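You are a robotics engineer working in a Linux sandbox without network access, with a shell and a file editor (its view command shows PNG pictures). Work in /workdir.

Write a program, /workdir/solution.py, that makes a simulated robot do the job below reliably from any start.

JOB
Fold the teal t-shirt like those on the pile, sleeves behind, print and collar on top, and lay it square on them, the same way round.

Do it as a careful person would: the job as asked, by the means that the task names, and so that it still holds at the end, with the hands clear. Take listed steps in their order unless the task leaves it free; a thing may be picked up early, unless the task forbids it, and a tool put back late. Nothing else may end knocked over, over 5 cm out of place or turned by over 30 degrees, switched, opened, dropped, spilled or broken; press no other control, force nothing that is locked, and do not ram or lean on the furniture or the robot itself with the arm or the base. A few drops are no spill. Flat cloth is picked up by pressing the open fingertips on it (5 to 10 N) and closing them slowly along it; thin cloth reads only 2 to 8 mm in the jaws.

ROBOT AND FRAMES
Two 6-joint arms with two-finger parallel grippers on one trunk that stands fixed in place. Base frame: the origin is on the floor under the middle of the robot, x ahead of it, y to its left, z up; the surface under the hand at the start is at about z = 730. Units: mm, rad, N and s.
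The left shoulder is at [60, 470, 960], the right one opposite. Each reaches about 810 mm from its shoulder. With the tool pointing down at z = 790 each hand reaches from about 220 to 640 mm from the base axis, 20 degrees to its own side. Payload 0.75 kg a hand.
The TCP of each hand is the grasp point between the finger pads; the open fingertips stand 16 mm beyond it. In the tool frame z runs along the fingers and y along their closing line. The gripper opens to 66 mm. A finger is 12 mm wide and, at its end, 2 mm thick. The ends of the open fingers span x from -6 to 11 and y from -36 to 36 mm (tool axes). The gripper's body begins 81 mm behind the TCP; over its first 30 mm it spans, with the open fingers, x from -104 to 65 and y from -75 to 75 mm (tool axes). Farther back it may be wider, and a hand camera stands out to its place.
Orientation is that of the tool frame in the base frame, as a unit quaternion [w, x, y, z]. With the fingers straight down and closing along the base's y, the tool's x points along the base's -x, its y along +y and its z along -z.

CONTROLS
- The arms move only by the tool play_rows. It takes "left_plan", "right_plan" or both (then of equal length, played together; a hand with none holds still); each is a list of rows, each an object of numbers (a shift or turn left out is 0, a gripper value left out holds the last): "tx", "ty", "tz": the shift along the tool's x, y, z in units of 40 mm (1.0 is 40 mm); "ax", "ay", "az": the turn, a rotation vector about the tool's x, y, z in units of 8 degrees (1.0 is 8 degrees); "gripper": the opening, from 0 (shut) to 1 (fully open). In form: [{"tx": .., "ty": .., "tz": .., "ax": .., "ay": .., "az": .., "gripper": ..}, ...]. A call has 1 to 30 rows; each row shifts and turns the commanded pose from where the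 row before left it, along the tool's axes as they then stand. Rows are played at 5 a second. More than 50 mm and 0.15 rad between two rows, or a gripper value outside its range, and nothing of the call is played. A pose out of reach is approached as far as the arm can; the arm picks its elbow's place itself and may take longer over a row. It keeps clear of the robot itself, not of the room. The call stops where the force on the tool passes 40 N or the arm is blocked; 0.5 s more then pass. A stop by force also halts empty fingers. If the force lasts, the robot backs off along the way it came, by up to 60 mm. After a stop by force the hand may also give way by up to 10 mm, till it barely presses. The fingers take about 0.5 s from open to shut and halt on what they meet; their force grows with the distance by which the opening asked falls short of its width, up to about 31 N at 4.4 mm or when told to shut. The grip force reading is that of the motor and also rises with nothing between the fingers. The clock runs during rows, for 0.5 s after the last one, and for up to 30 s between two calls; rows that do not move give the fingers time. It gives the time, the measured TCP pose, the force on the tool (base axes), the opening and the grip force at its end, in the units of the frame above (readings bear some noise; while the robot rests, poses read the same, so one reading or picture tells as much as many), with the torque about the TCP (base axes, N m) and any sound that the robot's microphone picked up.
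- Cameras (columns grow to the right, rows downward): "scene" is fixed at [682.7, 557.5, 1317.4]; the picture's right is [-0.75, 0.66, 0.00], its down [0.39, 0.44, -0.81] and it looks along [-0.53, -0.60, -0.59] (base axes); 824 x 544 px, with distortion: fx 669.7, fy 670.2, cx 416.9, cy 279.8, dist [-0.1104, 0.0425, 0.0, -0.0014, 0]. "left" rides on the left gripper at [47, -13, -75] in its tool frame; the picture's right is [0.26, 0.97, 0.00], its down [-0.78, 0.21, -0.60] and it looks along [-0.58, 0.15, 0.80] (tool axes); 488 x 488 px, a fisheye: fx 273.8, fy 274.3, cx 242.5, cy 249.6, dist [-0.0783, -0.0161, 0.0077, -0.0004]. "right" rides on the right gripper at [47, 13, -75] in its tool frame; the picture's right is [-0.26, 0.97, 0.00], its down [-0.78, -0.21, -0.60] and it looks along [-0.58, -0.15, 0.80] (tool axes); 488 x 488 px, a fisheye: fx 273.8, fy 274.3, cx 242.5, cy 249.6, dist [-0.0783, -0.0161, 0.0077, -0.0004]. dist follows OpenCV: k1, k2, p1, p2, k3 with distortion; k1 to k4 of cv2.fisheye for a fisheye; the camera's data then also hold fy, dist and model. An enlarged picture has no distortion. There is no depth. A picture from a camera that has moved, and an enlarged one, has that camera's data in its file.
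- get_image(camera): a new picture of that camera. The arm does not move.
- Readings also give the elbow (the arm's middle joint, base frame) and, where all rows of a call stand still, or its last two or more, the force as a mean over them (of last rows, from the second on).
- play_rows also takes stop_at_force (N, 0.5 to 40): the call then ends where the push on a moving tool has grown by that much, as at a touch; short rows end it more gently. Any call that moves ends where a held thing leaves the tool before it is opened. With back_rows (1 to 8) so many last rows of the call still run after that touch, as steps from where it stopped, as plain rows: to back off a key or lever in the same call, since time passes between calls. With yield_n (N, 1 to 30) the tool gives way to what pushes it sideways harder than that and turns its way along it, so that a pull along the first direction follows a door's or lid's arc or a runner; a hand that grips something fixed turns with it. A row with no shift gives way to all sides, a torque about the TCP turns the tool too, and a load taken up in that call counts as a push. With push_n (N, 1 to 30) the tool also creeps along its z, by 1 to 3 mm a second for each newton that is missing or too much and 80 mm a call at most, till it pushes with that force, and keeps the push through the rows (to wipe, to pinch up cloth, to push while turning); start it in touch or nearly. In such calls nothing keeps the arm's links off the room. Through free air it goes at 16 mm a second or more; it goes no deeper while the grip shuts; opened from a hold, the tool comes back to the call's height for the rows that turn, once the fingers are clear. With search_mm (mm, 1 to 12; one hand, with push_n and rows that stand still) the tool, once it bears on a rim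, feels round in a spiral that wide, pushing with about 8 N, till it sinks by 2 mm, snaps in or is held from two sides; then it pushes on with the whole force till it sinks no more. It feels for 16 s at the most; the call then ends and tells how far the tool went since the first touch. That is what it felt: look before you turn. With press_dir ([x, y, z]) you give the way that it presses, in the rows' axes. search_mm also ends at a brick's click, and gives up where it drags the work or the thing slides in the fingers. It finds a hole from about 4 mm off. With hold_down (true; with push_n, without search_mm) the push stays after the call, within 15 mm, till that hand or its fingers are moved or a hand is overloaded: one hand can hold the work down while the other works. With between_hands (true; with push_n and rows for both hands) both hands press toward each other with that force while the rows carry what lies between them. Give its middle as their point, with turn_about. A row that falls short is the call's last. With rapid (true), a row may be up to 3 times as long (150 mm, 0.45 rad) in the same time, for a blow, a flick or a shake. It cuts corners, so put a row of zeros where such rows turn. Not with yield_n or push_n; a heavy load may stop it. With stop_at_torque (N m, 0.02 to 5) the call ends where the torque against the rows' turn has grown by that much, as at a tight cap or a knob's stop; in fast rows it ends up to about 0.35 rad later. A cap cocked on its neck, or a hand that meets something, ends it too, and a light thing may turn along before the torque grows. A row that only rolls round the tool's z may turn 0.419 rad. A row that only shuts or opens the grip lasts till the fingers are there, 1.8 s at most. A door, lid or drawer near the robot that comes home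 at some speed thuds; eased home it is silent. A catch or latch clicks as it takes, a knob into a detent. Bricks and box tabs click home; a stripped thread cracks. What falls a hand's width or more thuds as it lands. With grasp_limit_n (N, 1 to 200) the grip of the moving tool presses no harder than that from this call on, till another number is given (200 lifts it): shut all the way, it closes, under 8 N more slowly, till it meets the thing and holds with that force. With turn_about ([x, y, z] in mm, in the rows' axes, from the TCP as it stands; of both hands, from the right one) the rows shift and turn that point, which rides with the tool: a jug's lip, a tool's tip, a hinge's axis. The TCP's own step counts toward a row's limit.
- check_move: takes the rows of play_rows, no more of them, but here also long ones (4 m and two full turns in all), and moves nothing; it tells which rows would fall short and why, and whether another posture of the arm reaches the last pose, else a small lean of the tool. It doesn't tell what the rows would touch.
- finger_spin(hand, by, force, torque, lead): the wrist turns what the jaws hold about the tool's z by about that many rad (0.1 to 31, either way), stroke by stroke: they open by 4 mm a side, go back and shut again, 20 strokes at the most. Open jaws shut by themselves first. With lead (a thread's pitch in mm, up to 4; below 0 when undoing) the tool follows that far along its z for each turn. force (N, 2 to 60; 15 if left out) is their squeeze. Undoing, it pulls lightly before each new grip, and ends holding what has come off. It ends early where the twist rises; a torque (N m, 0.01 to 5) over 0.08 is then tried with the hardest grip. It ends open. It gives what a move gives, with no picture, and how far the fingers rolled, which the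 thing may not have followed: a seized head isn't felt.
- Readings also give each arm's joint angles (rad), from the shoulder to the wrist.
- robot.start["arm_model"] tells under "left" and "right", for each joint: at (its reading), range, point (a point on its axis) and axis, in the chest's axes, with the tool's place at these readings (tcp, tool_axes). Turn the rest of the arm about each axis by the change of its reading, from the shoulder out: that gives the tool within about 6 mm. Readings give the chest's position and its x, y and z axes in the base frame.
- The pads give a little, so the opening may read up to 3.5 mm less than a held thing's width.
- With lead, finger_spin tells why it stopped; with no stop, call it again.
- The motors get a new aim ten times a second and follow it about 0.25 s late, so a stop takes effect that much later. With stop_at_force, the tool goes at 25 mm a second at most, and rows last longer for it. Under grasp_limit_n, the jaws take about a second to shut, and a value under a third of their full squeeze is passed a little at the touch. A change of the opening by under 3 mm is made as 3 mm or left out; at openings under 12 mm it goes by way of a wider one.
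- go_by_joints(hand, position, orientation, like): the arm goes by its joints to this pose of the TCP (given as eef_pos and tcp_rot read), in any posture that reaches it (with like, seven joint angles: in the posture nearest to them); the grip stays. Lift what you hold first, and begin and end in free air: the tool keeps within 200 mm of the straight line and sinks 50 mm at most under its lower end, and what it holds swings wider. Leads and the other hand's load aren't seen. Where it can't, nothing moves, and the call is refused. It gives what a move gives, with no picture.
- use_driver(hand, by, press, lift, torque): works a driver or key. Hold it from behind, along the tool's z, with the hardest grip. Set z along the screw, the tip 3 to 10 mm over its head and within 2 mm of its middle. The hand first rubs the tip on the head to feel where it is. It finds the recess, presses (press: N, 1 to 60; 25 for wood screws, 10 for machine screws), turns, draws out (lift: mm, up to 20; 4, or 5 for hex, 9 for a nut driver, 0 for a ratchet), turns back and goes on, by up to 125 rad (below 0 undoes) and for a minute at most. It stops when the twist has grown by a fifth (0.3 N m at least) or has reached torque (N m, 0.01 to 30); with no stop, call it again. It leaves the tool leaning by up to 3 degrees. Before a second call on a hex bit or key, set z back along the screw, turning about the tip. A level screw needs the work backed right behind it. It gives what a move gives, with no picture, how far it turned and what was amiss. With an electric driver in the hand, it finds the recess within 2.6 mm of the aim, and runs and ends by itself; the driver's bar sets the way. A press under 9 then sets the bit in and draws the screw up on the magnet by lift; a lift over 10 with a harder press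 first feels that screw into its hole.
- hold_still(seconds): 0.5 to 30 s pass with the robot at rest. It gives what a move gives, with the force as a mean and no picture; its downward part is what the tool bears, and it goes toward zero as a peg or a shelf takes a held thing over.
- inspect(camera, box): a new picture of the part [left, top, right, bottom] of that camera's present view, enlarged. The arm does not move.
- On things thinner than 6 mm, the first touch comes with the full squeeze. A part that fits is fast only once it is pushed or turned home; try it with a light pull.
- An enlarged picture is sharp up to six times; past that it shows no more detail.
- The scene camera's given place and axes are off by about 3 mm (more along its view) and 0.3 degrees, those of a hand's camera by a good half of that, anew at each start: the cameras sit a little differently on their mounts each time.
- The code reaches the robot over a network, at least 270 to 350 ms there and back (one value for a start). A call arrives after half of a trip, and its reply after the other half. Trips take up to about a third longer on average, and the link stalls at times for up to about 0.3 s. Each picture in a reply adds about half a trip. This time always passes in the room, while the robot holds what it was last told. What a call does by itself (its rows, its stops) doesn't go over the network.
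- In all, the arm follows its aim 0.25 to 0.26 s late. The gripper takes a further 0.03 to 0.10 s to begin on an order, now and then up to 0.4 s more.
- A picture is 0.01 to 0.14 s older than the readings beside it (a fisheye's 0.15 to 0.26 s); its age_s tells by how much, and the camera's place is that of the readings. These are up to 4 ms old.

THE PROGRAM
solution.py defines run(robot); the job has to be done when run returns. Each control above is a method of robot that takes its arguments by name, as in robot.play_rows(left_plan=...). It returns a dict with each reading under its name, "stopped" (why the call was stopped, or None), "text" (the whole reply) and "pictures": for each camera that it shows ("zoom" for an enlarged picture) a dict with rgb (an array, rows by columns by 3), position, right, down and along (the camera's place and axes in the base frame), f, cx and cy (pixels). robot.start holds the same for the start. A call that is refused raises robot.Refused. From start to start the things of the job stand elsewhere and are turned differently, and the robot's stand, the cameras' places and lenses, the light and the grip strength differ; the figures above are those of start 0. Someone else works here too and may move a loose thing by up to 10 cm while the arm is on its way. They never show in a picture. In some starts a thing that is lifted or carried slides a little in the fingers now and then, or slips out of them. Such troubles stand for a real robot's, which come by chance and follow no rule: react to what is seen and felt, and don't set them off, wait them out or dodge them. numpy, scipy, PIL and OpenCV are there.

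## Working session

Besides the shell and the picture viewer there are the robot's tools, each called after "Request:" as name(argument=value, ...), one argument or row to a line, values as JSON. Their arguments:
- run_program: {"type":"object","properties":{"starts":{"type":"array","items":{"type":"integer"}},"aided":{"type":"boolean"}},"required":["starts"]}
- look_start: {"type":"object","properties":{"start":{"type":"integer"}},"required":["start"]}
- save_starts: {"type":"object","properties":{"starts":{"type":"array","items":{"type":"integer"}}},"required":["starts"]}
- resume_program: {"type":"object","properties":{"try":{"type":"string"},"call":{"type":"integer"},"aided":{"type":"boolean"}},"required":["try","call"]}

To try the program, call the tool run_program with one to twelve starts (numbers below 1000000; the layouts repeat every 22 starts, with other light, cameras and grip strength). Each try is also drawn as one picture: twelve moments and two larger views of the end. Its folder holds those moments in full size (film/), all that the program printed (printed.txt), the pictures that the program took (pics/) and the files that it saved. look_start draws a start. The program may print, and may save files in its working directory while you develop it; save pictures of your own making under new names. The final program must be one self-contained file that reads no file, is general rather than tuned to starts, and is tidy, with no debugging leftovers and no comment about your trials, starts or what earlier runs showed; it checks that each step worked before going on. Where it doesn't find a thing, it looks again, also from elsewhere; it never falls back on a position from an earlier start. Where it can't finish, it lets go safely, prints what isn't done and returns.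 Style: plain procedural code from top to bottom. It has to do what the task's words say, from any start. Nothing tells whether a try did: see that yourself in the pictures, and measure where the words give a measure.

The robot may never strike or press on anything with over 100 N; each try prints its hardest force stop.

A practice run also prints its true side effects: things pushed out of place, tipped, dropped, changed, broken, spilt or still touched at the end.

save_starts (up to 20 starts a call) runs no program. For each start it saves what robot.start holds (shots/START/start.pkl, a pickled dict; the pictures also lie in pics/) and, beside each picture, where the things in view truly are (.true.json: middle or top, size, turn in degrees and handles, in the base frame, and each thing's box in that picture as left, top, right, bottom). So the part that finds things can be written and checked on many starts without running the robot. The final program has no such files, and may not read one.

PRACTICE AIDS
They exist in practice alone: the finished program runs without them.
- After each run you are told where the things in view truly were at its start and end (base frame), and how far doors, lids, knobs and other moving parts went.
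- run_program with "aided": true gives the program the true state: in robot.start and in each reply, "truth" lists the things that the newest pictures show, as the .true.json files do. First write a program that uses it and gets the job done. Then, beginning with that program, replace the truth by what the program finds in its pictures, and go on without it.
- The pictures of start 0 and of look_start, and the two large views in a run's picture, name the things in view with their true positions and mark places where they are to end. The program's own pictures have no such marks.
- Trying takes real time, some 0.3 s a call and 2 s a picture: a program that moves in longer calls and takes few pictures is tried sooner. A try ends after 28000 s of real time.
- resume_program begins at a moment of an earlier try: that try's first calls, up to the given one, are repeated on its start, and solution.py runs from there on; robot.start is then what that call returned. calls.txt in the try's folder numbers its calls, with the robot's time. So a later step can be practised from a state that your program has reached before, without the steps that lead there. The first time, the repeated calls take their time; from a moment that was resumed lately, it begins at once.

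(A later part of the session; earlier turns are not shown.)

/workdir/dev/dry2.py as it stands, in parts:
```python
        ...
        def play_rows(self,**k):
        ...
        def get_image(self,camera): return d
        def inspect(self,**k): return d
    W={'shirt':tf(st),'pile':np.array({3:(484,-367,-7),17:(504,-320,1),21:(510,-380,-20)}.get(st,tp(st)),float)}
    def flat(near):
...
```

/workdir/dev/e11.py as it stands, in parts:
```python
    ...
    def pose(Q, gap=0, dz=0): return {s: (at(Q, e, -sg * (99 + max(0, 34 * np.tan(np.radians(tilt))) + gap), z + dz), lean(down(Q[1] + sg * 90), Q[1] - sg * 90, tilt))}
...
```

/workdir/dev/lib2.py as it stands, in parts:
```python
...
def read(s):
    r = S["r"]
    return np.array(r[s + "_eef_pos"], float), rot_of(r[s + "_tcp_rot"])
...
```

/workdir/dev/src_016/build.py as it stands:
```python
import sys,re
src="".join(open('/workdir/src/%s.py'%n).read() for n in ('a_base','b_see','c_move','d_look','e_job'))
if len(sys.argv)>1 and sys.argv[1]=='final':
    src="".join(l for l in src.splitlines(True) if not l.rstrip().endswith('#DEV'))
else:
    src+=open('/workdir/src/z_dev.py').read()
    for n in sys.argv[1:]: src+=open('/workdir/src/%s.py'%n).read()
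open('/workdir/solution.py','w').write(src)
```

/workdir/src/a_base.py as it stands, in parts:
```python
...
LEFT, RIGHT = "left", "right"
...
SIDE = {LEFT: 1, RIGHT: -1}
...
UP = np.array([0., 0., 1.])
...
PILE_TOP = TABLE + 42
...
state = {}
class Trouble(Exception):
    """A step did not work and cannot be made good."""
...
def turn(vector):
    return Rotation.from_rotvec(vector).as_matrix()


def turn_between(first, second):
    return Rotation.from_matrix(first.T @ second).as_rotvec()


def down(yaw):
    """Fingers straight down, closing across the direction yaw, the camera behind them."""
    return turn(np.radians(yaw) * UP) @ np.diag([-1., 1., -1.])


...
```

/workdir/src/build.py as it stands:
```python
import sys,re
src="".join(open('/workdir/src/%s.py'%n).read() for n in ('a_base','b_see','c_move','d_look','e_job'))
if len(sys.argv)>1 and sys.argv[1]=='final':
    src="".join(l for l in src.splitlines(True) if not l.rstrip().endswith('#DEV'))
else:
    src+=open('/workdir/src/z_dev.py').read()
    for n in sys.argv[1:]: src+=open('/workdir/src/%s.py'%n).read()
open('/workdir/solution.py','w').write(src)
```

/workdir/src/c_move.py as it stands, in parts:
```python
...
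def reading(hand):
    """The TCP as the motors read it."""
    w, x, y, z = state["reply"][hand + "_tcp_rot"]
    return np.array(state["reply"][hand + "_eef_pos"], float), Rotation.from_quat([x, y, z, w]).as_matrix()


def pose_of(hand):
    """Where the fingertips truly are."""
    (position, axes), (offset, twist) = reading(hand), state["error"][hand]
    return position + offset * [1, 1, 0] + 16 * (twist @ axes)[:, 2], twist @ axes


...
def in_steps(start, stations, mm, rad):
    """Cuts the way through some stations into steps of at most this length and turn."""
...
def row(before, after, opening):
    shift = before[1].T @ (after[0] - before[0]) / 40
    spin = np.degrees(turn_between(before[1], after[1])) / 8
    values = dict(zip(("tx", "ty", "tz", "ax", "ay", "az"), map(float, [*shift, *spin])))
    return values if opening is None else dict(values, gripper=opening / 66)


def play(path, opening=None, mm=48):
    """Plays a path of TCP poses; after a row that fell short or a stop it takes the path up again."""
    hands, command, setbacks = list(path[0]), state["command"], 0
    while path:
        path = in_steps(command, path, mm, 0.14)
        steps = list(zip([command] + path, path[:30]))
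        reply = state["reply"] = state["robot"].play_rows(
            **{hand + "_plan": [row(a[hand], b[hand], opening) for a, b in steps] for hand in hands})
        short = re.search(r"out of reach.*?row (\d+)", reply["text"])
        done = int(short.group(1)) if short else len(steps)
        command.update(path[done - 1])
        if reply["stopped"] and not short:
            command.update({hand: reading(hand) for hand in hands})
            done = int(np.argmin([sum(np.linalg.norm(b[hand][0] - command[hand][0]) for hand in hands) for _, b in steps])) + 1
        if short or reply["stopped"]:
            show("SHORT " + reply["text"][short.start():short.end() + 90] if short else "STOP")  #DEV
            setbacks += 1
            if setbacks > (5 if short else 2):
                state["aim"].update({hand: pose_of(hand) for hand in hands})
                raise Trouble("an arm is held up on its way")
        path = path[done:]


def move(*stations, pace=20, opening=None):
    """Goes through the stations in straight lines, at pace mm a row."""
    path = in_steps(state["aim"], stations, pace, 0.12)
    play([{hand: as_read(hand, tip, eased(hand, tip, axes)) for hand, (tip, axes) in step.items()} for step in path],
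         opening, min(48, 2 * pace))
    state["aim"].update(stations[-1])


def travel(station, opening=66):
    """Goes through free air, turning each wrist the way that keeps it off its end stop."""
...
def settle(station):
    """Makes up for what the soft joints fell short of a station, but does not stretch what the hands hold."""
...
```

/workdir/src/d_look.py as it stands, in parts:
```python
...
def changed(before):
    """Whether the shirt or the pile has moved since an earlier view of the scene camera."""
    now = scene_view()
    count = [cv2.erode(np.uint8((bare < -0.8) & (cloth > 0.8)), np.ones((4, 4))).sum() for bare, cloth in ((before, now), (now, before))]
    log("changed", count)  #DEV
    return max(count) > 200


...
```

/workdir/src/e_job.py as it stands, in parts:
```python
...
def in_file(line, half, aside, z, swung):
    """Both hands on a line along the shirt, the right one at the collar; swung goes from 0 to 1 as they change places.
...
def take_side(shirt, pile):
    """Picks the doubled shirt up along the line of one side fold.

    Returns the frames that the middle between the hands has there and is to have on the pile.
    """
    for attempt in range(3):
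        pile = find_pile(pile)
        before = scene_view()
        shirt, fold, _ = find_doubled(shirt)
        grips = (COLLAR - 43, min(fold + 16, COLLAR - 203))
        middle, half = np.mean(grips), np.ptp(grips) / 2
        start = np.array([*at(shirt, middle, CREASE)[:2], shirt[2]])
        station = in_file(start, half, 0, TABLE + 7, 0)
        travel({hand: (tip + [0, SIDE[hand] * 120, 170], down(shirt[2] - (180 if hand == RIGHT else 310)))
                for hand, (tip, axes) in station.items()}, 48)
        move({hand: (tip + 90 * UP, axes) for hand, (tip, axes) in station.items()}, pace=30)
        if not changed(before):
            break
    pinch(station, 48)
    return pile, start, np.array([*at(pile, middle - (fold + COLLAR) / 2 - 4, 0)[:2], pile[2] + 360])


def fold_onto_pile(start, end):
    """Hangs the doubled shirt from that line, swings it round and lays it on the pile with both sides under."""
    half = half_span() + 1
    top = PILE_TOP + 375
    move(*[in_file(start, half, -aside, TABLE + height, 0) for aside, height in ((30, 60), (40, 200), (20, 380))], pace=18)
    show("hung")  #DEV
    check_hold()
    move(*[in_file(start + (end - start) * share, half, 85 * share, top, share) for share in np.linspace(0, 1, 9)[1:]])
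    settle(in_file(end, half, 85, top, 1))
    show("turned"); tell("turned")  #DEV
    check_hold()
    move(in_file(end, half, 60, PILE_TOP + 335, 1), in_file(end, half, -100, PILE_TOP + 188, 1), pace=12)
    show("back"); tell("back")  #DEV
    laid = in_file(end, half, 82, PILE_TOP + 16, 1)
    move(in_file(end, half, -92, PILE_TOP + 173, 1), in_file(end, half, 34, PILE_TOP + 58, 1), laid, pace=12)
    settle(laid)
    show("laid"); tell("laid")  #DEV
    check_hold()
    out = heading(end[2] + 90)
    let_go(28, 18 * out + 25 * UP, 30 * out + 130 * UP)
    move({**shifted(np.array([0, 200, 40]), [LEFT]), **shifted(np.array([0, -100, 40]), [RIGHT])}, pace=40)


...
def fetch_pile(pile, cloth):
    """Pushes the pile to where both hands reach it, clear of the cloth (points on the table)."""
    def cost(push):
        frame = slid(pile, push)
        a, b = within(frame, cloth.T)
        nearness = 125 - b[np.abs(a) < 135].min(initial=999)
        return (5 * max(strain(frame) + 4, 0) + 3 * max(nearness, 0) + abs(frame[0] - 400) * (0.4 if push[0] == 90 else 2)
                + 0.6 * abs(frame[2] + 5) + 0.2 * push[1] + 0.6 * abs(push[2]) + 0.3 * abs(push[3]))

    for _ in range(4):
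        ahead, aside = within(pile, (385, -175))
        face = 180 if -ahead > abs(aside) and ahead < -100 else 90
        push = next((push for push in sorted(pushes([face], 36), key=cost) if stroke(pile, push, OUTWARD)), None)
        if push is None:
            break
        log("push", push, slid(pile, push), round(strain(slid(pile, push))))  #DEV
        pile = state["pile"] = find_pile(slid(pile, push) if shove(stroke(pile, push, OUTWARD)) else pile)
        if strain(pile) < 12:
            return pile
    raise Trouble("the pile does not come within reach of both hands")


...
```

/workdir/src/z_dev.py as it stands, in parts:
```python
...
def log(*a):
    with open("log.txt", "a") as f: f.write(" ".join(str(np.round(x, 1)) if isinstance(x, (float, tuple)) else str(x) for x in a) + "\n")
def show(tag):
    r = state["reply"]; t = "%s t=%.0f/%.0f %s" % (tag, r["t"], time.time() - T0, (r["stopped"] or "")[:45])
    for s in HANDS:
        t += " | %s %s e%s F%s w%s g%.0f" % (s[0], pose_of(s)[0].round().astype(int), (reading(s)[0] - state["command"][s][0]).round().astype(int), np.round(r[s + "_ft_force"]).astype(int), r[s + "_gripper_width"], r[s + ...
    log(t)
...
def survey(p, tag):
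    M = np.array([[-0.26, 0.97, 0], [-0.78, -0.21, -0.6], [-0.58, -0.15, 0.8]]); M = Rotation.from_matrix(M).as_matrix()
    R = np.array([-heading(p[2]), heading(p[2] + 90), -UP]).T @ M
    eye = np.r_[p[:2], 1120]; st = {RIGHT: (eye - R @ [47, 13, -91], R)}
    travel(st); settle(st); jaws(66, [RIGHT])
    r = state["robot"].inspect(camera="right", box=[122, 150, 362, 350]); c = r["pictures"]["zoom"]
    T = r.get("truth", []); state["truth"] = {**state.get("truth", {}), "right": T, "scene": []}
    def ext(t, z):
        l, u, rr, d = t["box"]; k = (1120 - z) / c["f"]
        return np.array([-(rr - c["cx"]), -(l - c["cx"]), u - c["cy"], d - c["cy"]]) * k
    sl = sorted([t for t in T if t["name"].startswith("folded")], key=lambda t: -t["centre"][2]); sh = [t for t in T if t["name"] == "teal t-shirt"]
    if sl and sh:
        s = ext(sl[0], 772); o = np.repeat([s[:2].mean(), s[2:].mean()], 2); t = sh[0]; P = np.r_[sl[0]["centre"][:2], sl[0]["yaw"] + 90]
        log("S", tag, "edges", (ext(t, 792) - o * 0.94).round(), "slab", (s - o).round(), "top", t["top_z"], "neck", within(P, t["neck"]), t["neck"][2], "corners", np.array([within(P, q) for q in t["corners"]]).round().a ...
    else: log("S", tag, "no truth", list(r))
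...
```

```bash
cd /workdir/src; python3 - <<'E'
def sub(f,a,b):
    s=open(f).read(); assert a in s,(f,a); open(f,'w').write(s.replace(a,b,1))
s=open('c_move.py').read()
i,j=s.index('def play('),s.index('def move(')
s=s[:i]+'''def nearer(pose, other, mm, rad):
    """A pose brought toward another by at most this length and turn."""
    way, spin = other[0] - pose[0], turn_between(pose[1], other[1])
    return (pose[0] + way * mm / max(np.linalg.norm(way), mm, 1e-6),
            pose[1] @ turn(spin * rad / max(np.linalg.norm(spin), rad, 1e-6)))


def play(path, opening=None, mm=48):
    """Plays a path of TCP poses; after a row that fell short or a stop it takes the path up again."""
    hands, command, setbacks = list(path[0]), state["command"], 0
    while path:
        path = in_steps(command, path, mm, 0.14)
        steps = list(zip([command] + path, path[:30]))
        reply = state["reply"] = state["robot"].play_rows(
            **{hand + "_plan": [row(a[hand], b[hand], opening) for a, b in steps] for hand in hands})
        short = re.findall(r"(left|right) hand out of reach.*?row (\\d+).*?by ([\\d.]+) mm and ([\\d.]+) rad", reply["text"])
        done = int(short[0][1]) if short else len(steps)
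        command.update(path[done - 1])
        for hand, _, length, angle in short:
            command[hand] = nearer(command[hand], reading(hand), float(length), float(angle))
        if reply["stopped"] and not short:
            command.update({hand: reading(hand) for hand in hands})
            done = int(np.argmin([sum(np.linalg.norm(b[hand][0] - command[hand][0]) for hand in hands) for _, b in steps])) + 1
        if short or reply["stopped"]:
            show("SHORT " + " ".join(l for l in reply["text"].splitlines() if "out of reach" in l).replace("out of reach, approached as far as the arm can", "") if short else "STOP " + reply["stopped"])  #DEV
            setbacks += 1
            if setbacks > (5 if short else 2):
                state["aim"].update({hand: pose_of(hand) for hand in hands})
                raise Trouble("an arm is held up on its way")
        path = path[done:]


'''+s[j:]
open('c_move.py','w').write(s)
sub('d_look.py','return max(count) > 200','return min(count) > 80')
sub('d_look.py','log("changed", count)','if max(count): log("changed", count)')
sub('e_job.py','''        travel({hand: (tip + [0, SIDE[hand] * 120, 170], down(shirt[2] - (180 if hand == RIGHT else 310)))
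                for hand, (tip, axes) in station.items()}, 48)
        move({hand: (tip + 90 * UP, axes) for hand, (tip, axes) in station.items()}, pace=30)
        if not changed(before):
            break
''','''        apart = {hand: (tip + [0, SIDE[hand] * 120, 170], down(shirt[2] - (180 if hand == RIGHT else 310)))
                 for hand, (tip, axes) in station.items()}
        travel(apart, 48)
        move({hand: (tip + 90 * UP, axes) for hand, (tip, axes) in station.items()}, pace=30)
        if attempt == 2 or not changed(before):
            break
        move(apart, pace=30)
''')
sub('e_job.py','pile[2] + 360])','pile[2] + 357])')
sub('e_job.py','''((30, 60), (40, 200), (20, 380))], pace=18)''','''((30, 60), (40, 200), (20, 380))], pace=18, opening=0)''')
sub('e_job.py','''    move(*[in_file(start + (end - start) * share, half, 85 * share, top, share) for share in np.linspace(0, 1, 9)[1:]])
    settle(in_file(end, half, 85, top, 1))''','''    move(*[in_file(start + (end - start) * share, half, 60 * share, top, share) for share in np.linspace(0, 1, 9)[1:]])
    settle(in_file(end, half, 60, top, 1))''')
sub('e_job.py','''    move(in_file(end, half, 60, PILE_TOP + 335, 1), in_file(end, half, -100, PILE_TOP + 188, 1), pace=12)
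    show("back"); tell("back")  #DEV
    laid = in_file(end, half, 82, PILE_TOP + 16, 1)
    move(in_file(end, half, -92, PILE_TOP + 173, 1), in_file(end, half, 34, PILE_TOP + 58, 1), laid, pace=12)''','''    skewed = end - [0, 0, 6]
    move(in_file(end, half, 40, PILE_TOP + 335, 1), in_file(skewed, half, -110, PILE_TOP + 188, 1), pace=12)
    show("back"); tell("back")  #DEV
    laid = in_file(end, half, 80, PILE_TOP + 22, 1)
    move(in_file(skewed, half, -100, PILE_TOP + 170, 1), in_file(end, half, 32, PILE_TOP + 62, 1), laid, pace=12)''')
s=open('z_dev.py').read()
s=s.replace('''r = state["robot"].inspect(camera="right", box=[122, 150, 362, 350]); c = r["pictures"]["zoom"]''','''state["robot"].inspect(camera="right", box=[112, 135, 372, 365]); r = state["robot"].get_image(camera="right"); c = r["pictures"]["right"]''')
s=s.replace('''k = (1120 - z) / c["f"]
        return np.array([-(rr - c["cx"]), -(l - c["cx"]), u - c["cy"], d - c["cy"]]) * k''','''w = np.array([-(rr - c["cx"]), -(l - c["cx"]), u - c["cy"], d - c["cy"]]) / c["f"]
        return np.tan(w * (1 + 0.078 * w * w)) * (1120 - z)''')
s+='''
def guard(f):
    def g(*a):
        try: return f(*a)
        except Exception as e: log("DEVERR", f.__name__, repr(e))
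    return g
survey, pat, tell, finish = map(guard, (survey, pat, tell, finish))
'''
open('z_dev.py','w').write(s)
E
python3 build.py; cd ../dev; sed -i 's/21:(510,-380,-20)/21:(532,-352,-7)/' dry2.py; python3 dry2.py 0 8 21 10 | sed "s/  */ /g; s/sim.*cpu .//; s/stroke/s/g" | cut -c1-300
```

```text
0  {('near', 'take_side'): -8, ('near', 'fold_onto_pile'): -22} ['push [ 90. 120. 36. -24.] [ 391.4 -202.1 -22. ] -10', 's [-90. 120. 24. 14.4] 37.9 [18, 26, 26, 26]', 's [ 0. 30. 0. -3.6] 25.4 [8, 20, 26, 26]']
8  {('near', 'take_side'): -8, ('near', 'fold_onto_pile'): -22} ['push [180. 150. -12. -6.] [ 398.1 -239.8 -35. ] -4', 's [ 0. 150. -12. 6.] 0.0 [24, 26, 26, 26]']
21  {('near', 'take_side'): -8, ('near', 'fold_onto_pile'): -22} ['push [180. 200. -6. -32.] [ 357.1 -255. -39. ] -9', 's [ 0. 190. -24. 15.2] 93.1 [8, 26, 26, 26]', 's [ 0. 50. 12. -2.] 78.1 [8, 20, 26, 26]']
10  {('near', 'take_side'): -8, ('near', 'fold_onto_pile'): -22} ['push [ 90. 160. 30. -32.] [ 380.9 -187.8 -13. ] -5', 's [-90. 160. 24. 19.2] 39.5 [22, 26, 26, 26]']
```

```bash
cd /workdir/src; python3 - <<'E'
def sub(f,a,b):
    s=open(f).read(); assert a in s,(f,a); open(f,'w').write(s.replace(a,b,1))
sub('e_job.py','face = 180 if -ahead > abs(aside) and ahead < -100 else 90','face = 180 if -ahead > max(1.4 * aside, 100) else 90')
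E
python3 build.py; cd ../dev; python3 dry2.py 8 21 | sed "s/  */ /g; s/sim.*cpu .//; s/stroke/s/g" | cut -c1-300
```

```text
8  {('near', 'take_side'): -8, ('near', 'fold_onto_pile'): -22} ['push [180. 150. -12. -6.] [ 398.1 -239.8 -35. ] -4', 's [ 0. 150. -12. 6.] 0.0 [24, 26, 26, 26]']
21  {('near', 'take_side'): -8, ('near', 'fold_onto_pile'): -22} ['push [ 90. 220. 36. 0.] [ 425.3 -159.6 -7. ] -5', 's [-90. 220. 24. 17.6] 29.1 [12, 26, 26, 26]']
```

Request:
run_program(
  starts=[44,47,52,54,55,60,65,46],
  aided=true,
)

```text
start 44: the program ran to its end; ended at 338 s after 186 calls; force stops 1, the hardest at 40 N; side effects: none; picture: runs/018_start44/film.png
truly, at the start (base frame, mm): teal t-shirt middle [442.0, 136.0, 732.0], its own corners (two of the hem, then the upper outer ends) [[184.0, 13.0, 732.0], [244.0, 341.0, 732.0], [600.0, 364.0, 733.0], [510.0, -133.0, 733.0]], the middle of its top edge [642.0, 100.0, 732.0], 100% lying open; folded teal t-shirt middle [444.0, -310.0, 761.0], turned -88.0 degrees; folded teal t-shirt middle [455.0, -317.0, 740.0], turned -91.0 degrees
truly, at the end (base frame, mm): teal t-shirt middle [424.0, -303.0, 783.0], its own corners (two of the hem, then the upper outer ends) [[536.0, -258.0, 775.0], [508.0, -315.0, 773.0], [443.0, -310.0, 772.0], [456.0, -324.0, 782.0]], the middle of its top edge [531.0, -326.0, 786.0], 28% lying open; folded teal t-shirt middle [449.0, -304.0, 761.0], turned -91.0 degrees; folded teal t-shirt middle [449.0, -310.0, 740.0], turned -92.0 degrees; mixing dish middle [372.0, -750.0, 928.0], turned 0.0 degrees
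truly, parts that move: top sink counter drawer slides from 0 (shut) to 475 (open) mm: 0 at the start, 0 to 0 on the way, 0 at the end; spray bottle trigger turns from 0 (shut) to 20 (open) degrees: -0 at the start, -0 to -0 on the way, -0 at the end

start 47: the program ran to its end; ended at 312 s after 174 calls; force stops 0; side effects: tee pile was pushed out of place; picture: runs/018_start47/film.png
truly, at the start (base frame, mm): teal t-shirt middle [459.0, 137.0, 732.0], its own corners (two of the hem, then the upper outer ends) [[206.0, 5.0, 732.0], [254.0, 335.0, 732.0], [609.0, 371.0, 733.0], [537.0, -129.0, 733.0]], the middle of its top edge [660.0, 108.0, 732.0], 100% lying open; folded teal t-shirt middle [484.0, -367.0, 761.0], turned -97.0 degrees
truly, at the end (base frame, mm): teal t-shirt middle [536.0, -268.0, 782.0], its own corners (two of the hem, then the upper outer ends) [[629.0, -268.0, 780.0], [588.0, -273.0, 773.0], [575.0, -282.0, 777.0], [554.0, -293.0, 788.0]], the middle of its top edge [650.0, -298.0, 777.0], 32% lying open; folded teal t-shirt middle [553.0, -262.0, 761.0], turned -110.0 degrees; folded teal t-shirt middle [551.0, -271.0, 740.0], turned -113.0 degrees; mixing dish middle [372.0, -750.0, 928.0], turned 0.0 degrees
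truly, parts that move: spray bottle trigger turns from 0 (shut) to 20 (open) degrees: -0 at the start, -0 to -0 on the way, -0 at the end

start 52: the program ran to its end; ended at 357 s after 195 calls; force stops 0; side effects: none; picture: runs/018_start52/film.png
truly, at the start (base frame, mm): teal t-shirt middle [465.0, 134.0, 732.0], its own corners (two of the hem, then the upper outer ends) [[277.0, -80.0, 732.0], [202.0, 244.0, 732.0], [520.0, 406.0, 733.0], [634.0, -85.0, 733.0]], the middle of its top edge [662.0, 180.0, 732.0], 100% lying open; folded teal t-shirt middle [506.0, -344.0, 761.0], turned -119.0 degrees; folded teal t-shirt middle [510.0, -351.0, 740.0], turned -121.0 degrees
truly, at the end (base frame, mm): teal t-shirt middle [500.0, -347.0, 782.0], its own corners (two of the hem, then the upper outer ends) [[593.0, -333.0, 781.0], [589.0, -399.0, 773.0], [532.0, -339.0, 772.0], [519.0, -371.0, 781.0]], the middle of its top edge [603.0, -388.0, 783.0], 30% lying open; folded teal t-shirt middle [511.0, -340.0, 761.0], turned -109.0 degrees; folded teal t-shirt middle [513.0, -342.0, 740.0], turned -111.0 degrees; mixing dish middle [372.0, -750.0, 928.0], turned 0.0 degrees

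start 54: the program ran to its end; ended at 307 s after 172 calls; force stops 0; side effects: tee pile was pushed out of place; picture: runs/018_start54/film.png
truly, at the start (base frame, mm): teal t-shirt middle [472.0, 117.0, 732.0], its own corners (two of the hem, then the upper outer ends) [[283.0, -97.0, 732.0], [209.0, 228.0, 732.0], [527.0, 389.0, 733.0], [640.0, -103.0, 733.0]], the middle of its top edge [670.0, 163.0, 732.0], 100% lying open
truly, at the end (base frame, mm): teal t-shirt middle [391.0, -339.0, 782.0], its own corners (two of the hem, then the upper outer ends) [[471.0, -306.0, 776.0], [491.0, -337.0, 773.0], [445.0, -329.0, 773.0], [413.0, -367.0, 787.0]], the middle of its top edge [499.0, -322.0, 777.0], 29% lying open; folded teal t-shirt middle [405.0, -330.0, 761.0], turned -82.0 degrees; folded teal t-shirt middle [418.0, -328.0, 740.0], turned -85.0 degrees; mixing dish middle [372.0, -750.0, 928.0], turned 0.0 degrees
truly, parts that move: top sink counter drawer slides from 0 (shut) to 475 (open) mm: 0 at the start, 0 to 0 on the way, 0 at the end

start 55: the program ran to its end; ended at 312 s after 166 calls; force stops 0; side effects: none; picture: runs/018_start55/film.png
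truly, at the start (base frame, mm): teal t-shirt middle [501.0, 135.0, 732.0], its own corners (two of the hem, then the upper outer ends) [[248.0, 4.0, 732.0], [296.0, 334.0, 732.0], [652.0, 368.0, 733.0], [577.0, -131.0, 732.0]], the middle of its top edge [702.0, 105.0, 732.0], 100% lying open
truly, at the end (base frame, mm): teal t-shirt middle [470.0, -355.0, 783.0], its own corners (two of the hem, then the upper outer ends) [[559.0, -347.0, 773.0], [542.0, -354.0, 773.0], [515.0, -361.0, 773.0], [496.0, -387.0, 790.0]], the middle of its top edge [588.0, -367.0, 776.0], 29% lying open; folded teal t-shirt middle [494.0, -353.0, 761.0], turned -97.0 degrees; folded teal t-shirt middle [495.0, -361.0, 740.0], turned -97.0 degrees; mixing dish middle [372.0, -750.0, 928.0], turned 0.0 degrees
truly, parts that move: spray bottle trigger turns from 0 (shut) to 20 (open) degrees: -0 at the start, -0 to -0 on the way, -0 at the end

start 60: the program ran to its end; ended at 322 s after 181 calls; force stops 0; side effects: none; picture: runs/018_start60/film.png
truly, at the start (base frame, mm): teal t-shirt middle [458.0, 129.0, 732.0], its own corners (two of the hem, then the upper outer ends) [[192.0, 26.0, 732.0], [275.0, 348.0, 732.0], [632.0, 345.0, 733.0], [506.0, -144.0, 733.0]], the middle of its top edge [654.0, 79.0, 732.0], 100% lying open; folded teal t-shirt middle [359.0, -337.0, 761.0], turned -58.0 degrees; folded teal t-shirt middle [371.0, -342.0, 740.0], turned -61.0 degrees
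truly, at the end (base frame, mm): teal t-shirt middle [362.0, -339.0, 783.0], its own corners (two of the hem, then the upper outer ends) [[418.0, -265.0, 773.0], [461.0, -298.0, 773.0], [397.0, -304.0, 774.0], [378.0, -345.0, 790.0]], the middle of its top edge [455.0, -277.0, 775.0], 30% lying open; folded teal t-shirt middle [367.0, -324.0, 761.0], turned -58.0 degrees; folded teal t-shirt middle [377.0, -321.0, 740.0], turned -61.0 degrees

start 65: the program ran to its end; ended at 286 s after 157 calls; force stops 0; side effects: tee pile was pushed out of place; picture: runs/018_start65/film.png
truly, at the start (base frame, mm): teal t-shirt middle [498.0, 131.0, 732.0], its own corners (two of the hem, then the upper outer ends) [[273.0, -43.0, 732.0], [261.0, 290.0, 732.0], [604.0, 387.0, 733.0], [622.0, -117.0, 733.0]], the middle of its top edge [701.0, 138.0, 732.0], 100% lying open; folded teal t-shirt middle [532.0, -352.0, 761.0], turned -97.0 degrees; folded teal t-shirt middle [541.0, -367.0, 740.0], turned -100.0 degrees
truly, at the end (base frame, mm): teal t-shirt middle [575.0, -263.0, 781.0], its own corners (two of the hem, then the upper outer ends) [[683.0, -244.0, 773.0], [609.0, -251.0, 773.0], [609.0, -282.0, 772.0], [609.0, -287.0, 785.0]], the middle of its top edge [694.0, -302.0, 773.0], 33% lying open; folded teal t-shirt middle [605.0, -264.0, 761.0], turned -103.0 degrees; folded teal t-shirt middle [602.0, -289.0, 740.0], turned -102.0 degrees; mixing dish middle [422.0, -750.0, 928.0], turned 0.0 degrees
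truly, parts that move: top sink counter drawer slides from 0 (shut) to 475 (open) mm: 0 at the start, 0 to 0 on the way, 0 at the end; second sink counter drawer slides from 0 (shut) to 475 (open) mm: 0 at the start, 0 to 0 on the way, 0 at the end

start 46: the program ran to its end; ended at 319 s after 185 calls; force stops 0; side effects: tee is still touched; picture: runs/018_start46/film.png
truly, at the start (base frame, mm): teal t-shirt middle [415.0, 166.0, 732.0], its own corners (two of the hem, then the upper outer ends) [[188.0, -7.0, 732.0], [179.0, 326.0, 732.0], [523.0, 422.0, 733.0], [537.0, -83.0, 733.0]], the middle of its top edge [618.0, 172.0, 732.0], 100% lying open; folded teal t-shirt middle [310.0, -302.0, 761.0], turned -85.0 degrees; folded teal t-shirt middle [324.0, -307.0, 740.0], turned -88.0 degrees
truly, at the end (base frame, mm): teal t-shirt middle [282.0, -305.0, 784.0], its own corners (two of the hem, then the upper outer ends) [[381.0, -269.0, 776.0], [335.0, -300.0, 775.0], [298.0, -310.0, 772.0], [318.0, -327.0, 790.0]], the middle of its top edge [394.0, -320.0, 773.0], 28% lying open; folded teal t-shirt middle [303.0, -301.0, 761.0], turned -90.0 degrees; folded teal t-shirt middle [318.0, -304.0, 740.0], turned -90.0 degrees; mixing dish middle [372.0, -750.0, 928.0], turned 0.0 degrees
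truly, parts that move: top sink counter drawer slides from 0 (shut) to 475 (open) mm: 0 at the start, 0 to 0 on the way, 0 at the end
```

```bash
cd /workdir/runs; for s in 44 46 47 52 54 55 60 65; do echo "== $s"; sed -n '/^push/,$p' 018_start$s/log.txt | grep -E '^(push |packet|SHORT|STOP|UNR|S |return|stroke|DEVERR|TROU|pushed)' | sed 's/array//g; s/  */ /g; s/t=[0-9/]* //; s/ slab \[[^]]*\]//; s/corners.*pile/pile/; s/| l .*| r/r/; s/\.\([], ]\)/\1/g; s/ w6.*//' | cut -c1-190; done; cd ../dev; K=99 N=6 python3 top.py ../runs/018_*
```

```text
== 44
push [ 90 120 36 -24] [ 399.8 -201.6 -23.3] -12
pushed r [ 378 -316 738] e[0 1 5] F[2 0 2]
packet [-10.9 -6.9] -7.2
SHORT right hand : row 8 (row 8: joint 5 at its end (1 is at the shoulder); short by 2.0 mm and 0.07 rad) r [ 403 -211 1024] e[0 0 5] F[-22 -20 -14]
SHORT right hand : row 1 (row 1: joint 5 at its end (1 is at the shoulder); short by 3.0 mm and 0.035 rad) r [ 405 -211 1021] e[2 2 7] F[-3 -5 -2]
DEVERR survey KeyError('box')
return [ 406.5 -197.8 -17.9] [ 449.9 -310.6 0.7] 124.1
stroke [-90 120 24 14.4] 17.4 [20, 26, 26, 26]
SHORT right hand : row 1 (row 1: joint 5 at its end (1 is at the shoulder); short by 3.0 mm and 0.052 rad) r [ 402 -210 1018] e[ 0 -1 4] F[2 2 1]
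SHORT right hand : row 2 (row 2: joint 5 at its end (1 is at the shoulder); short by 3.0 mm and 0.035 rad) r [ 399 -206 1015] e[-1 -1 2] F[-2 -2 -1]
pushed r [ 370 -216 742] e[-11 -9 -5] F[-8 -8 0]
return [ 418.9 -309.7 -2.9] [ 449.9 -310.6 0.7] 31.5
stroke [ 0 30 -6 -1.2] 8.4 [8, 16, 20, 24]
STOP stopped in row 1 (right hand): the force on the tool passed its limit at 40 N (the readings are from after the stop); the commanded pose is now the measured one stopped in row 1 (right 
pushed stopped in row 1 (right hand): the force on t r [ 333 -291 746] e[0 0 0] F[0 3 5]
return [ 458.2 -303.8 -0.9] [ 449.9 -310.6 0.7] 11.0
DEVERR survey KeyError('box')
DEVERR survey KeyError('box')
== 46
push [ 90 150 -18 -12] [ 357.9 -164.5 -6.9] -9
pushed r [ 299 -273 739] e[ 4 -2 6] F[ -6 -14 17]
packet [ 6.9 -2.8] -5.8
DEVERR survey KeyError('box')
return [ 355.2 -163.6 -6.3] [ 309.2 -306.4 5.1] 151.0
stroke [-90 150 -18 12] 1.5 [14, 26, 26, 26]
pushed r [ 312 -208 737] e[-3 2 -8] F[ 7 12 -9]
return [ 332 -307.2 2.3] [ 309.2 -306.4 5.1] 23.2
stroke [180 20 0 2.4] 3.5 [26, 26, 26, 26]
pushed r [ 424 -272 734] e[ -4 3 -11] F[10 5 -7]
return [ 299 -308.2 0.9] [ 309.2 -306.4 5.1] 12.1
DEVERR survey KeyError('box')
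DEVERR survey KeyError('box')
== 47
push [ 90 200 36 -8] [ 396.9 -183.8 -14.5] -8
pushed r [ 426 -309 736] e[-2 1 0] F[-10 -7 2]
packet [ 9.3 -4.1] 2.3
DEVERR survey KeyError('box')
return [ 413.4 -169.9 -23.5] [ 482.9 -364.4 -6.5] 208.1
stroke [ 0 190 -24 0] 84.0 [26, 26, 26, 26]
pushed r [ 455 -217 737] e[-2 2 -6] F[ 7 10 -4]
return [ 550.4 -260.6 -18.7] [ 482.9 -364.4 -6.5] 125.1
DEVERR survey KeyError('box')
DEVERR survey KeyError('box')
== 52
push [180 150 -18 -6] [ 402.7 -234.3 -34.2] -6
pushed r [ 488 -347 736] e[3 1 0] F[15 3 -2]
push [90 40 0 0] [ 401.4 -213.8 -25.1] -4
pushed r [ 353 -317 742] e[ 0 1 13] F[-11 -8 18]
packet [ 3.4 -17.2] 0.9
DEVERR survey KeyError('box')
return [ 405.2 -218.8 -27 ] [ 500.7 -347.8 -28.2] 160.5
stroke [ 0 160 -24 0] 7.2 [26, 26, 26, 26]
pushed r [ 424 -244 737] e[ 1 16 -6] F[ 8 10 -8]
return [ 522.2 -321.4 -17.7] [ 500.7 -347.8 -28.2] 37.4
stroke [-90 30 0 1.2] 21.6 [8, 18, 20, 24]
pushed r [ 532 -249 737] e[ 4 22 3] F[12 9 0]
return [ 507.6 -349.8 -18.1] [ 500.7 -347.8 -28.2] 16.8
DEVERR survey KeyError('box')
DEVERR survey KeyError('box')
== 54
push [ 90 160 24 -32] [ 394.4 -177.3 -13.3] -12
pushed r [ 370 -289 741] e[ 3 -1 10] F[-6 -9 15]
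packet [1.9 0.6] 1.8
SHORT right hand : row 8 (row 8: joint 5 at its end (1 is at the shoulder); short by 2.0 mm and 0.052 rad) r [ 387 -192 1020] e[-2 -3 2] F[-15 -19 -9]
SHORT right hand : row 1 (row 1: joint 5 at its end (1 is at the shoulder); short by 5.0 mm and 0.035 rad) r [ 388 -191 1020] e[-2 -3 2] F[-10 -14 -5]
DEVERR survey KeyError('box')
return [ 392.6 -173.5 -12.5] [ 466.3 -320.3 18.7] 170.8
stroke [-90 170 24 20.4] 22.3 [16, 26, 26, 26]
SHORT right hand : row 1 (row 1: joint 5 at its end (1 is at the shoulder); short by 5.0 mm and 0.052 rad) r [ 388 -189 1017] e[-2 -3 1] F[-16 -20 -9]
pushed r [ 372 -249 735] e[ -9 -4 -10] F[-3 -2 -7]
return [ 405.8 -337.7 8.7] [ 466.3 -320.3 18.7] 64.6
DEVERR survey KeyError('box')
DEVERR survey KeyError('box')
== 55
push [ 90 190 36 -15.2] [ 407.3 -182.4 -13.7] -5
pushed r [ 430 -305 734] e[ 0 0 -5] F[ 0 -2 -3]
packet [2.6 2.6] -2.3
DEVERR survey KeyError('box')
return [ 434.4 -173.9 -13.6] [ 502 -347.1 1.5] 187.3
stroke [-90 190 24 15.2] 11.7 [8, 26, 26, 26]
pushed r [ 428 -262 734] e[ -5 3 -13] F[13 13 -9]
return [ 446 -357.9 0.5] [ 502 -347.1 1.5] 57.1
stroke [ 0 50 -12 -6] 26.7 [8, 18, 26, 26]
pushed r [ 383 -309 741] e[-1 4 2] F[-8 -4 7]
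return [ 497.2 -363.1 -3.9] [ 502 -347.1 1.5] 18.6
DEVERR survey KeyError('box')
DEVERR survey KeyError('box')
== 60
push [ 90 190 -12 -38] [ 351.2 -145.8 -5.3] 1
pushed r [ 281 -251 740] e[4 5 9] F[ 1 0 13]
packet [ 7.7 -4.3] 6.3
SHORT right hand : row 8 (row 8: joint 5 at its end (1 is at the shoulder); short by 2.0 mm and 0.105 rad) r [ 350 -154 1023] e[-1 -1 4] F[-14 -20 -8]
SHORT right hand : row 1 (row 1: joint 5 at its end (1 is at the shoulder); short by 6.0 mm and 0.087 rad) r [ 350 -155 1021] e[-1 0 3] F[-13 -20 -9]
DEVERR survey KeyError('box')
return [ 353.4 -139.8 -9.6] [ 356.9 -335.7 32.7] 205.9
stroke [-90 200 -12 40] 10.4 [12, 26, 26, 16]
SHORT right hand : row 1 (row 1: joint 5 at its end (1 is at the shoulder); short by 6.0 mm and 0.087 rad) r [ 350 -155 1021] e[-1 -2 3] F[-2 -4 0]
SHORT right hand : row 2 (row 2: joint 5 at its end (1 is at the shoulder); short by 5.0 mm and 0.087 rad) r [ 349 -153 1015] e[-2 -2 1] F[ -9 -11 -2]
SHORT right hand : row 2 (row 2: joint 5 at its end (1 is at the shoulder); short by 6.0 mm and 0.105 rad) r [ 349 -150 1013] e[-1 -2 0] F[-15 -19 -7]
pushed r [ 278 -268 738] e[-3 -2 -7] F[ 2 5 -10]
return [ 369.1 -331.5 33.4] [ 356.9 -335.7 32.7] 12.9
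DEVERR survey KeyError('box')
DEVERR survey KeyError('box')
== 65
push [ 90 180 36 -14.4] [ 463.5 -183.2 -21.7] -5
pushed r [ 470 -309 737] e[ 3 -2 2] F[-2 -6 3]
packet [ 4.7 -1 ] -5.6
DEVERR survey KeyError('box')
return [ 490.1 -183.8 -22.4] [ 529.6 -350.6 -7.3] 172.9
stroke [ 0 150 -24 0] 89.3 [26, 26, 26, 26]
pushed r [ 504 -200 736] e[-5 6 -9] F[ 7 8 -6]
return [ 604.1 -267.8 -10.9] [ 529.6 -350.6 -7.3] 111.5
DEVERR survey KeyError('box')
DEVERR survey KeyError('box')Traceback (most recent call last):
  File "/workdir/dev/top.py", line 23, in <module>
    im=render(d,z[i],np.array(eval(S[i])),calib2(d)); cv2.putText(im,d.split('start')[1],(3,14),0,0.5,(0,0,255),2); ims.append(im)
                                   ~^^^
IndexError: list index out of range
```

View /workdir/pics/m.png

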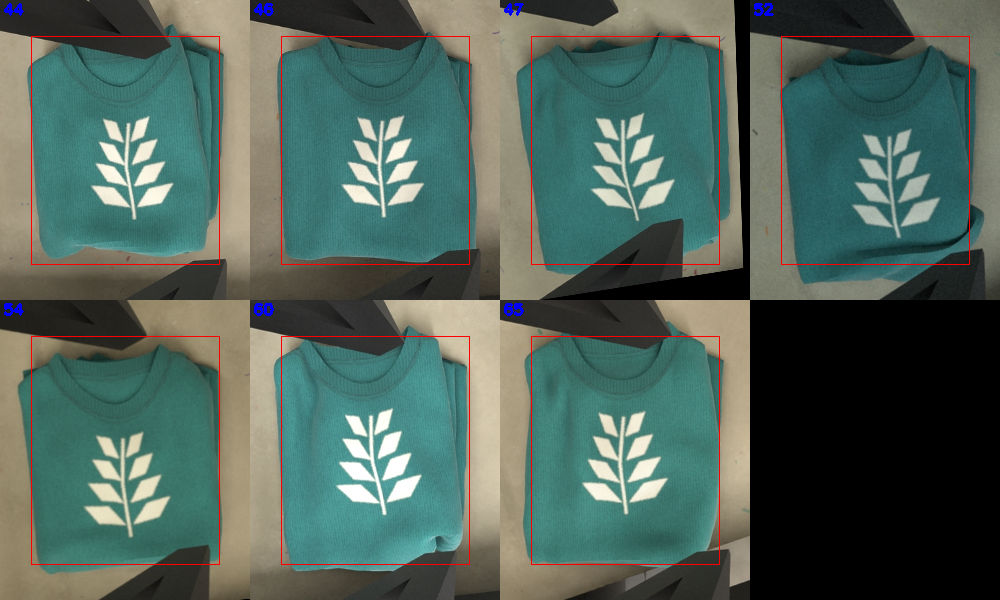

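```bash
cd /workdir/dev; python3 - <<'E'
s=open('top.py').read()
s=s.replace('''or re.findall(r'^pile .*?array\\(\\[(.*?)\\]',t,re.M)[-1:]''','''or re.findall(r'^pile .*?array\\(\\[(.*?)\\]',t.split('\\npacket')[0],re.M)[-1:]+re.findall(r'^pile .*?array\\(\\[(.*?)\\]',t,re.M)[-1:]+re.findall(r'^endpile .*?array\\(\\[(.*?)\\]',t,re.M)''')
open('top.py','w').write(s)
E
K=99 N=6 python3 top.py ../runs/018_*; cd ../runs; for s in 44 46 47 52 54 55 60 65; do echo $s $(grep -E '^T (laid|end)' 018_start$s/log.txt | cut -d' ' -f2-4) $(grep '^pat' 018_start$s/log.txt | sed 's/.*| r \[ *[-0-9]* *[-0-9]* *\([0-9]*\)\].*F\[ *[-0-9]* *[-0-9]* *\([-0-9]*\).*/\1:\2/') $(grep -E '^(shut|hung|laid)' 018_start$s/log.txt | tail -3 | grep -o 'w[0-9.]* g[0-9]*'); done
```

```text
44 laid top 818.0 end top 804.0 783:7 783:7 783:6 782:6 784:6 784:8 785:7 w6.3 g13 w7.0 g17 w4.4 g28 w6.8 g16 w4.0 g28 w5.1 g28
46 laid top 821.0 end top 809.0 781:8 784:6 784:5 781:6 781:11 781:23 779:5 w7.5 g25 w7.8 g9 w7.0 g23 w6.7 g6 w5.5 g19 w6.1 g5
47 laid top 818.0 end top 802.0 786:5 785:5 785:5 784:6 785:6 786:5 787:6 w7.0 g11 w6.2 g8 w7.0 g10 w4.3 g31 w7.0 g10 w3.9 g31
52 laid top 825.0 end top 806.0 785:5 785:5 786:6 781:7 781:10 783:9 786:5 w7.2 g16 w6.8 g16 w6.8 g14 w6.7 g15 w4.9 g33 w5.9 g12
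54 laid top 817.0 end top 804.0 781:9 782:9 781:6 781:9 781:12 781:14 779:6 w4.8 g33 w6.9 g9 w4.8 g33 w6.6 g7 w4.2 g33 w5.7 g5
55 laid top 827.0 end top 807.0 782:6 782:7 779:5 779:6 783:10 781:11 781:6 w5.1 g28 w6.1 g10 w5.0 g28 w4.2 g28 w4.2 g28 w3.8 g28
60 laid top 816.0 end top 803.0 780:10 781:8 782:5 781:8 781:9 780:16 778:10 w5.0 g8 w6.8 g21 w4.2 g6 w6.5 g20 w4.1 g6 w4.7 g33
65 laid top 816.0 end top 802.0 786:6 786:6 785:5 781:5 786:6 786:5 785:6 w6.6 g33 w4.3 g33 w6.5 g33 w4.2 g33 w5.4 g34 w3.9 g33
```

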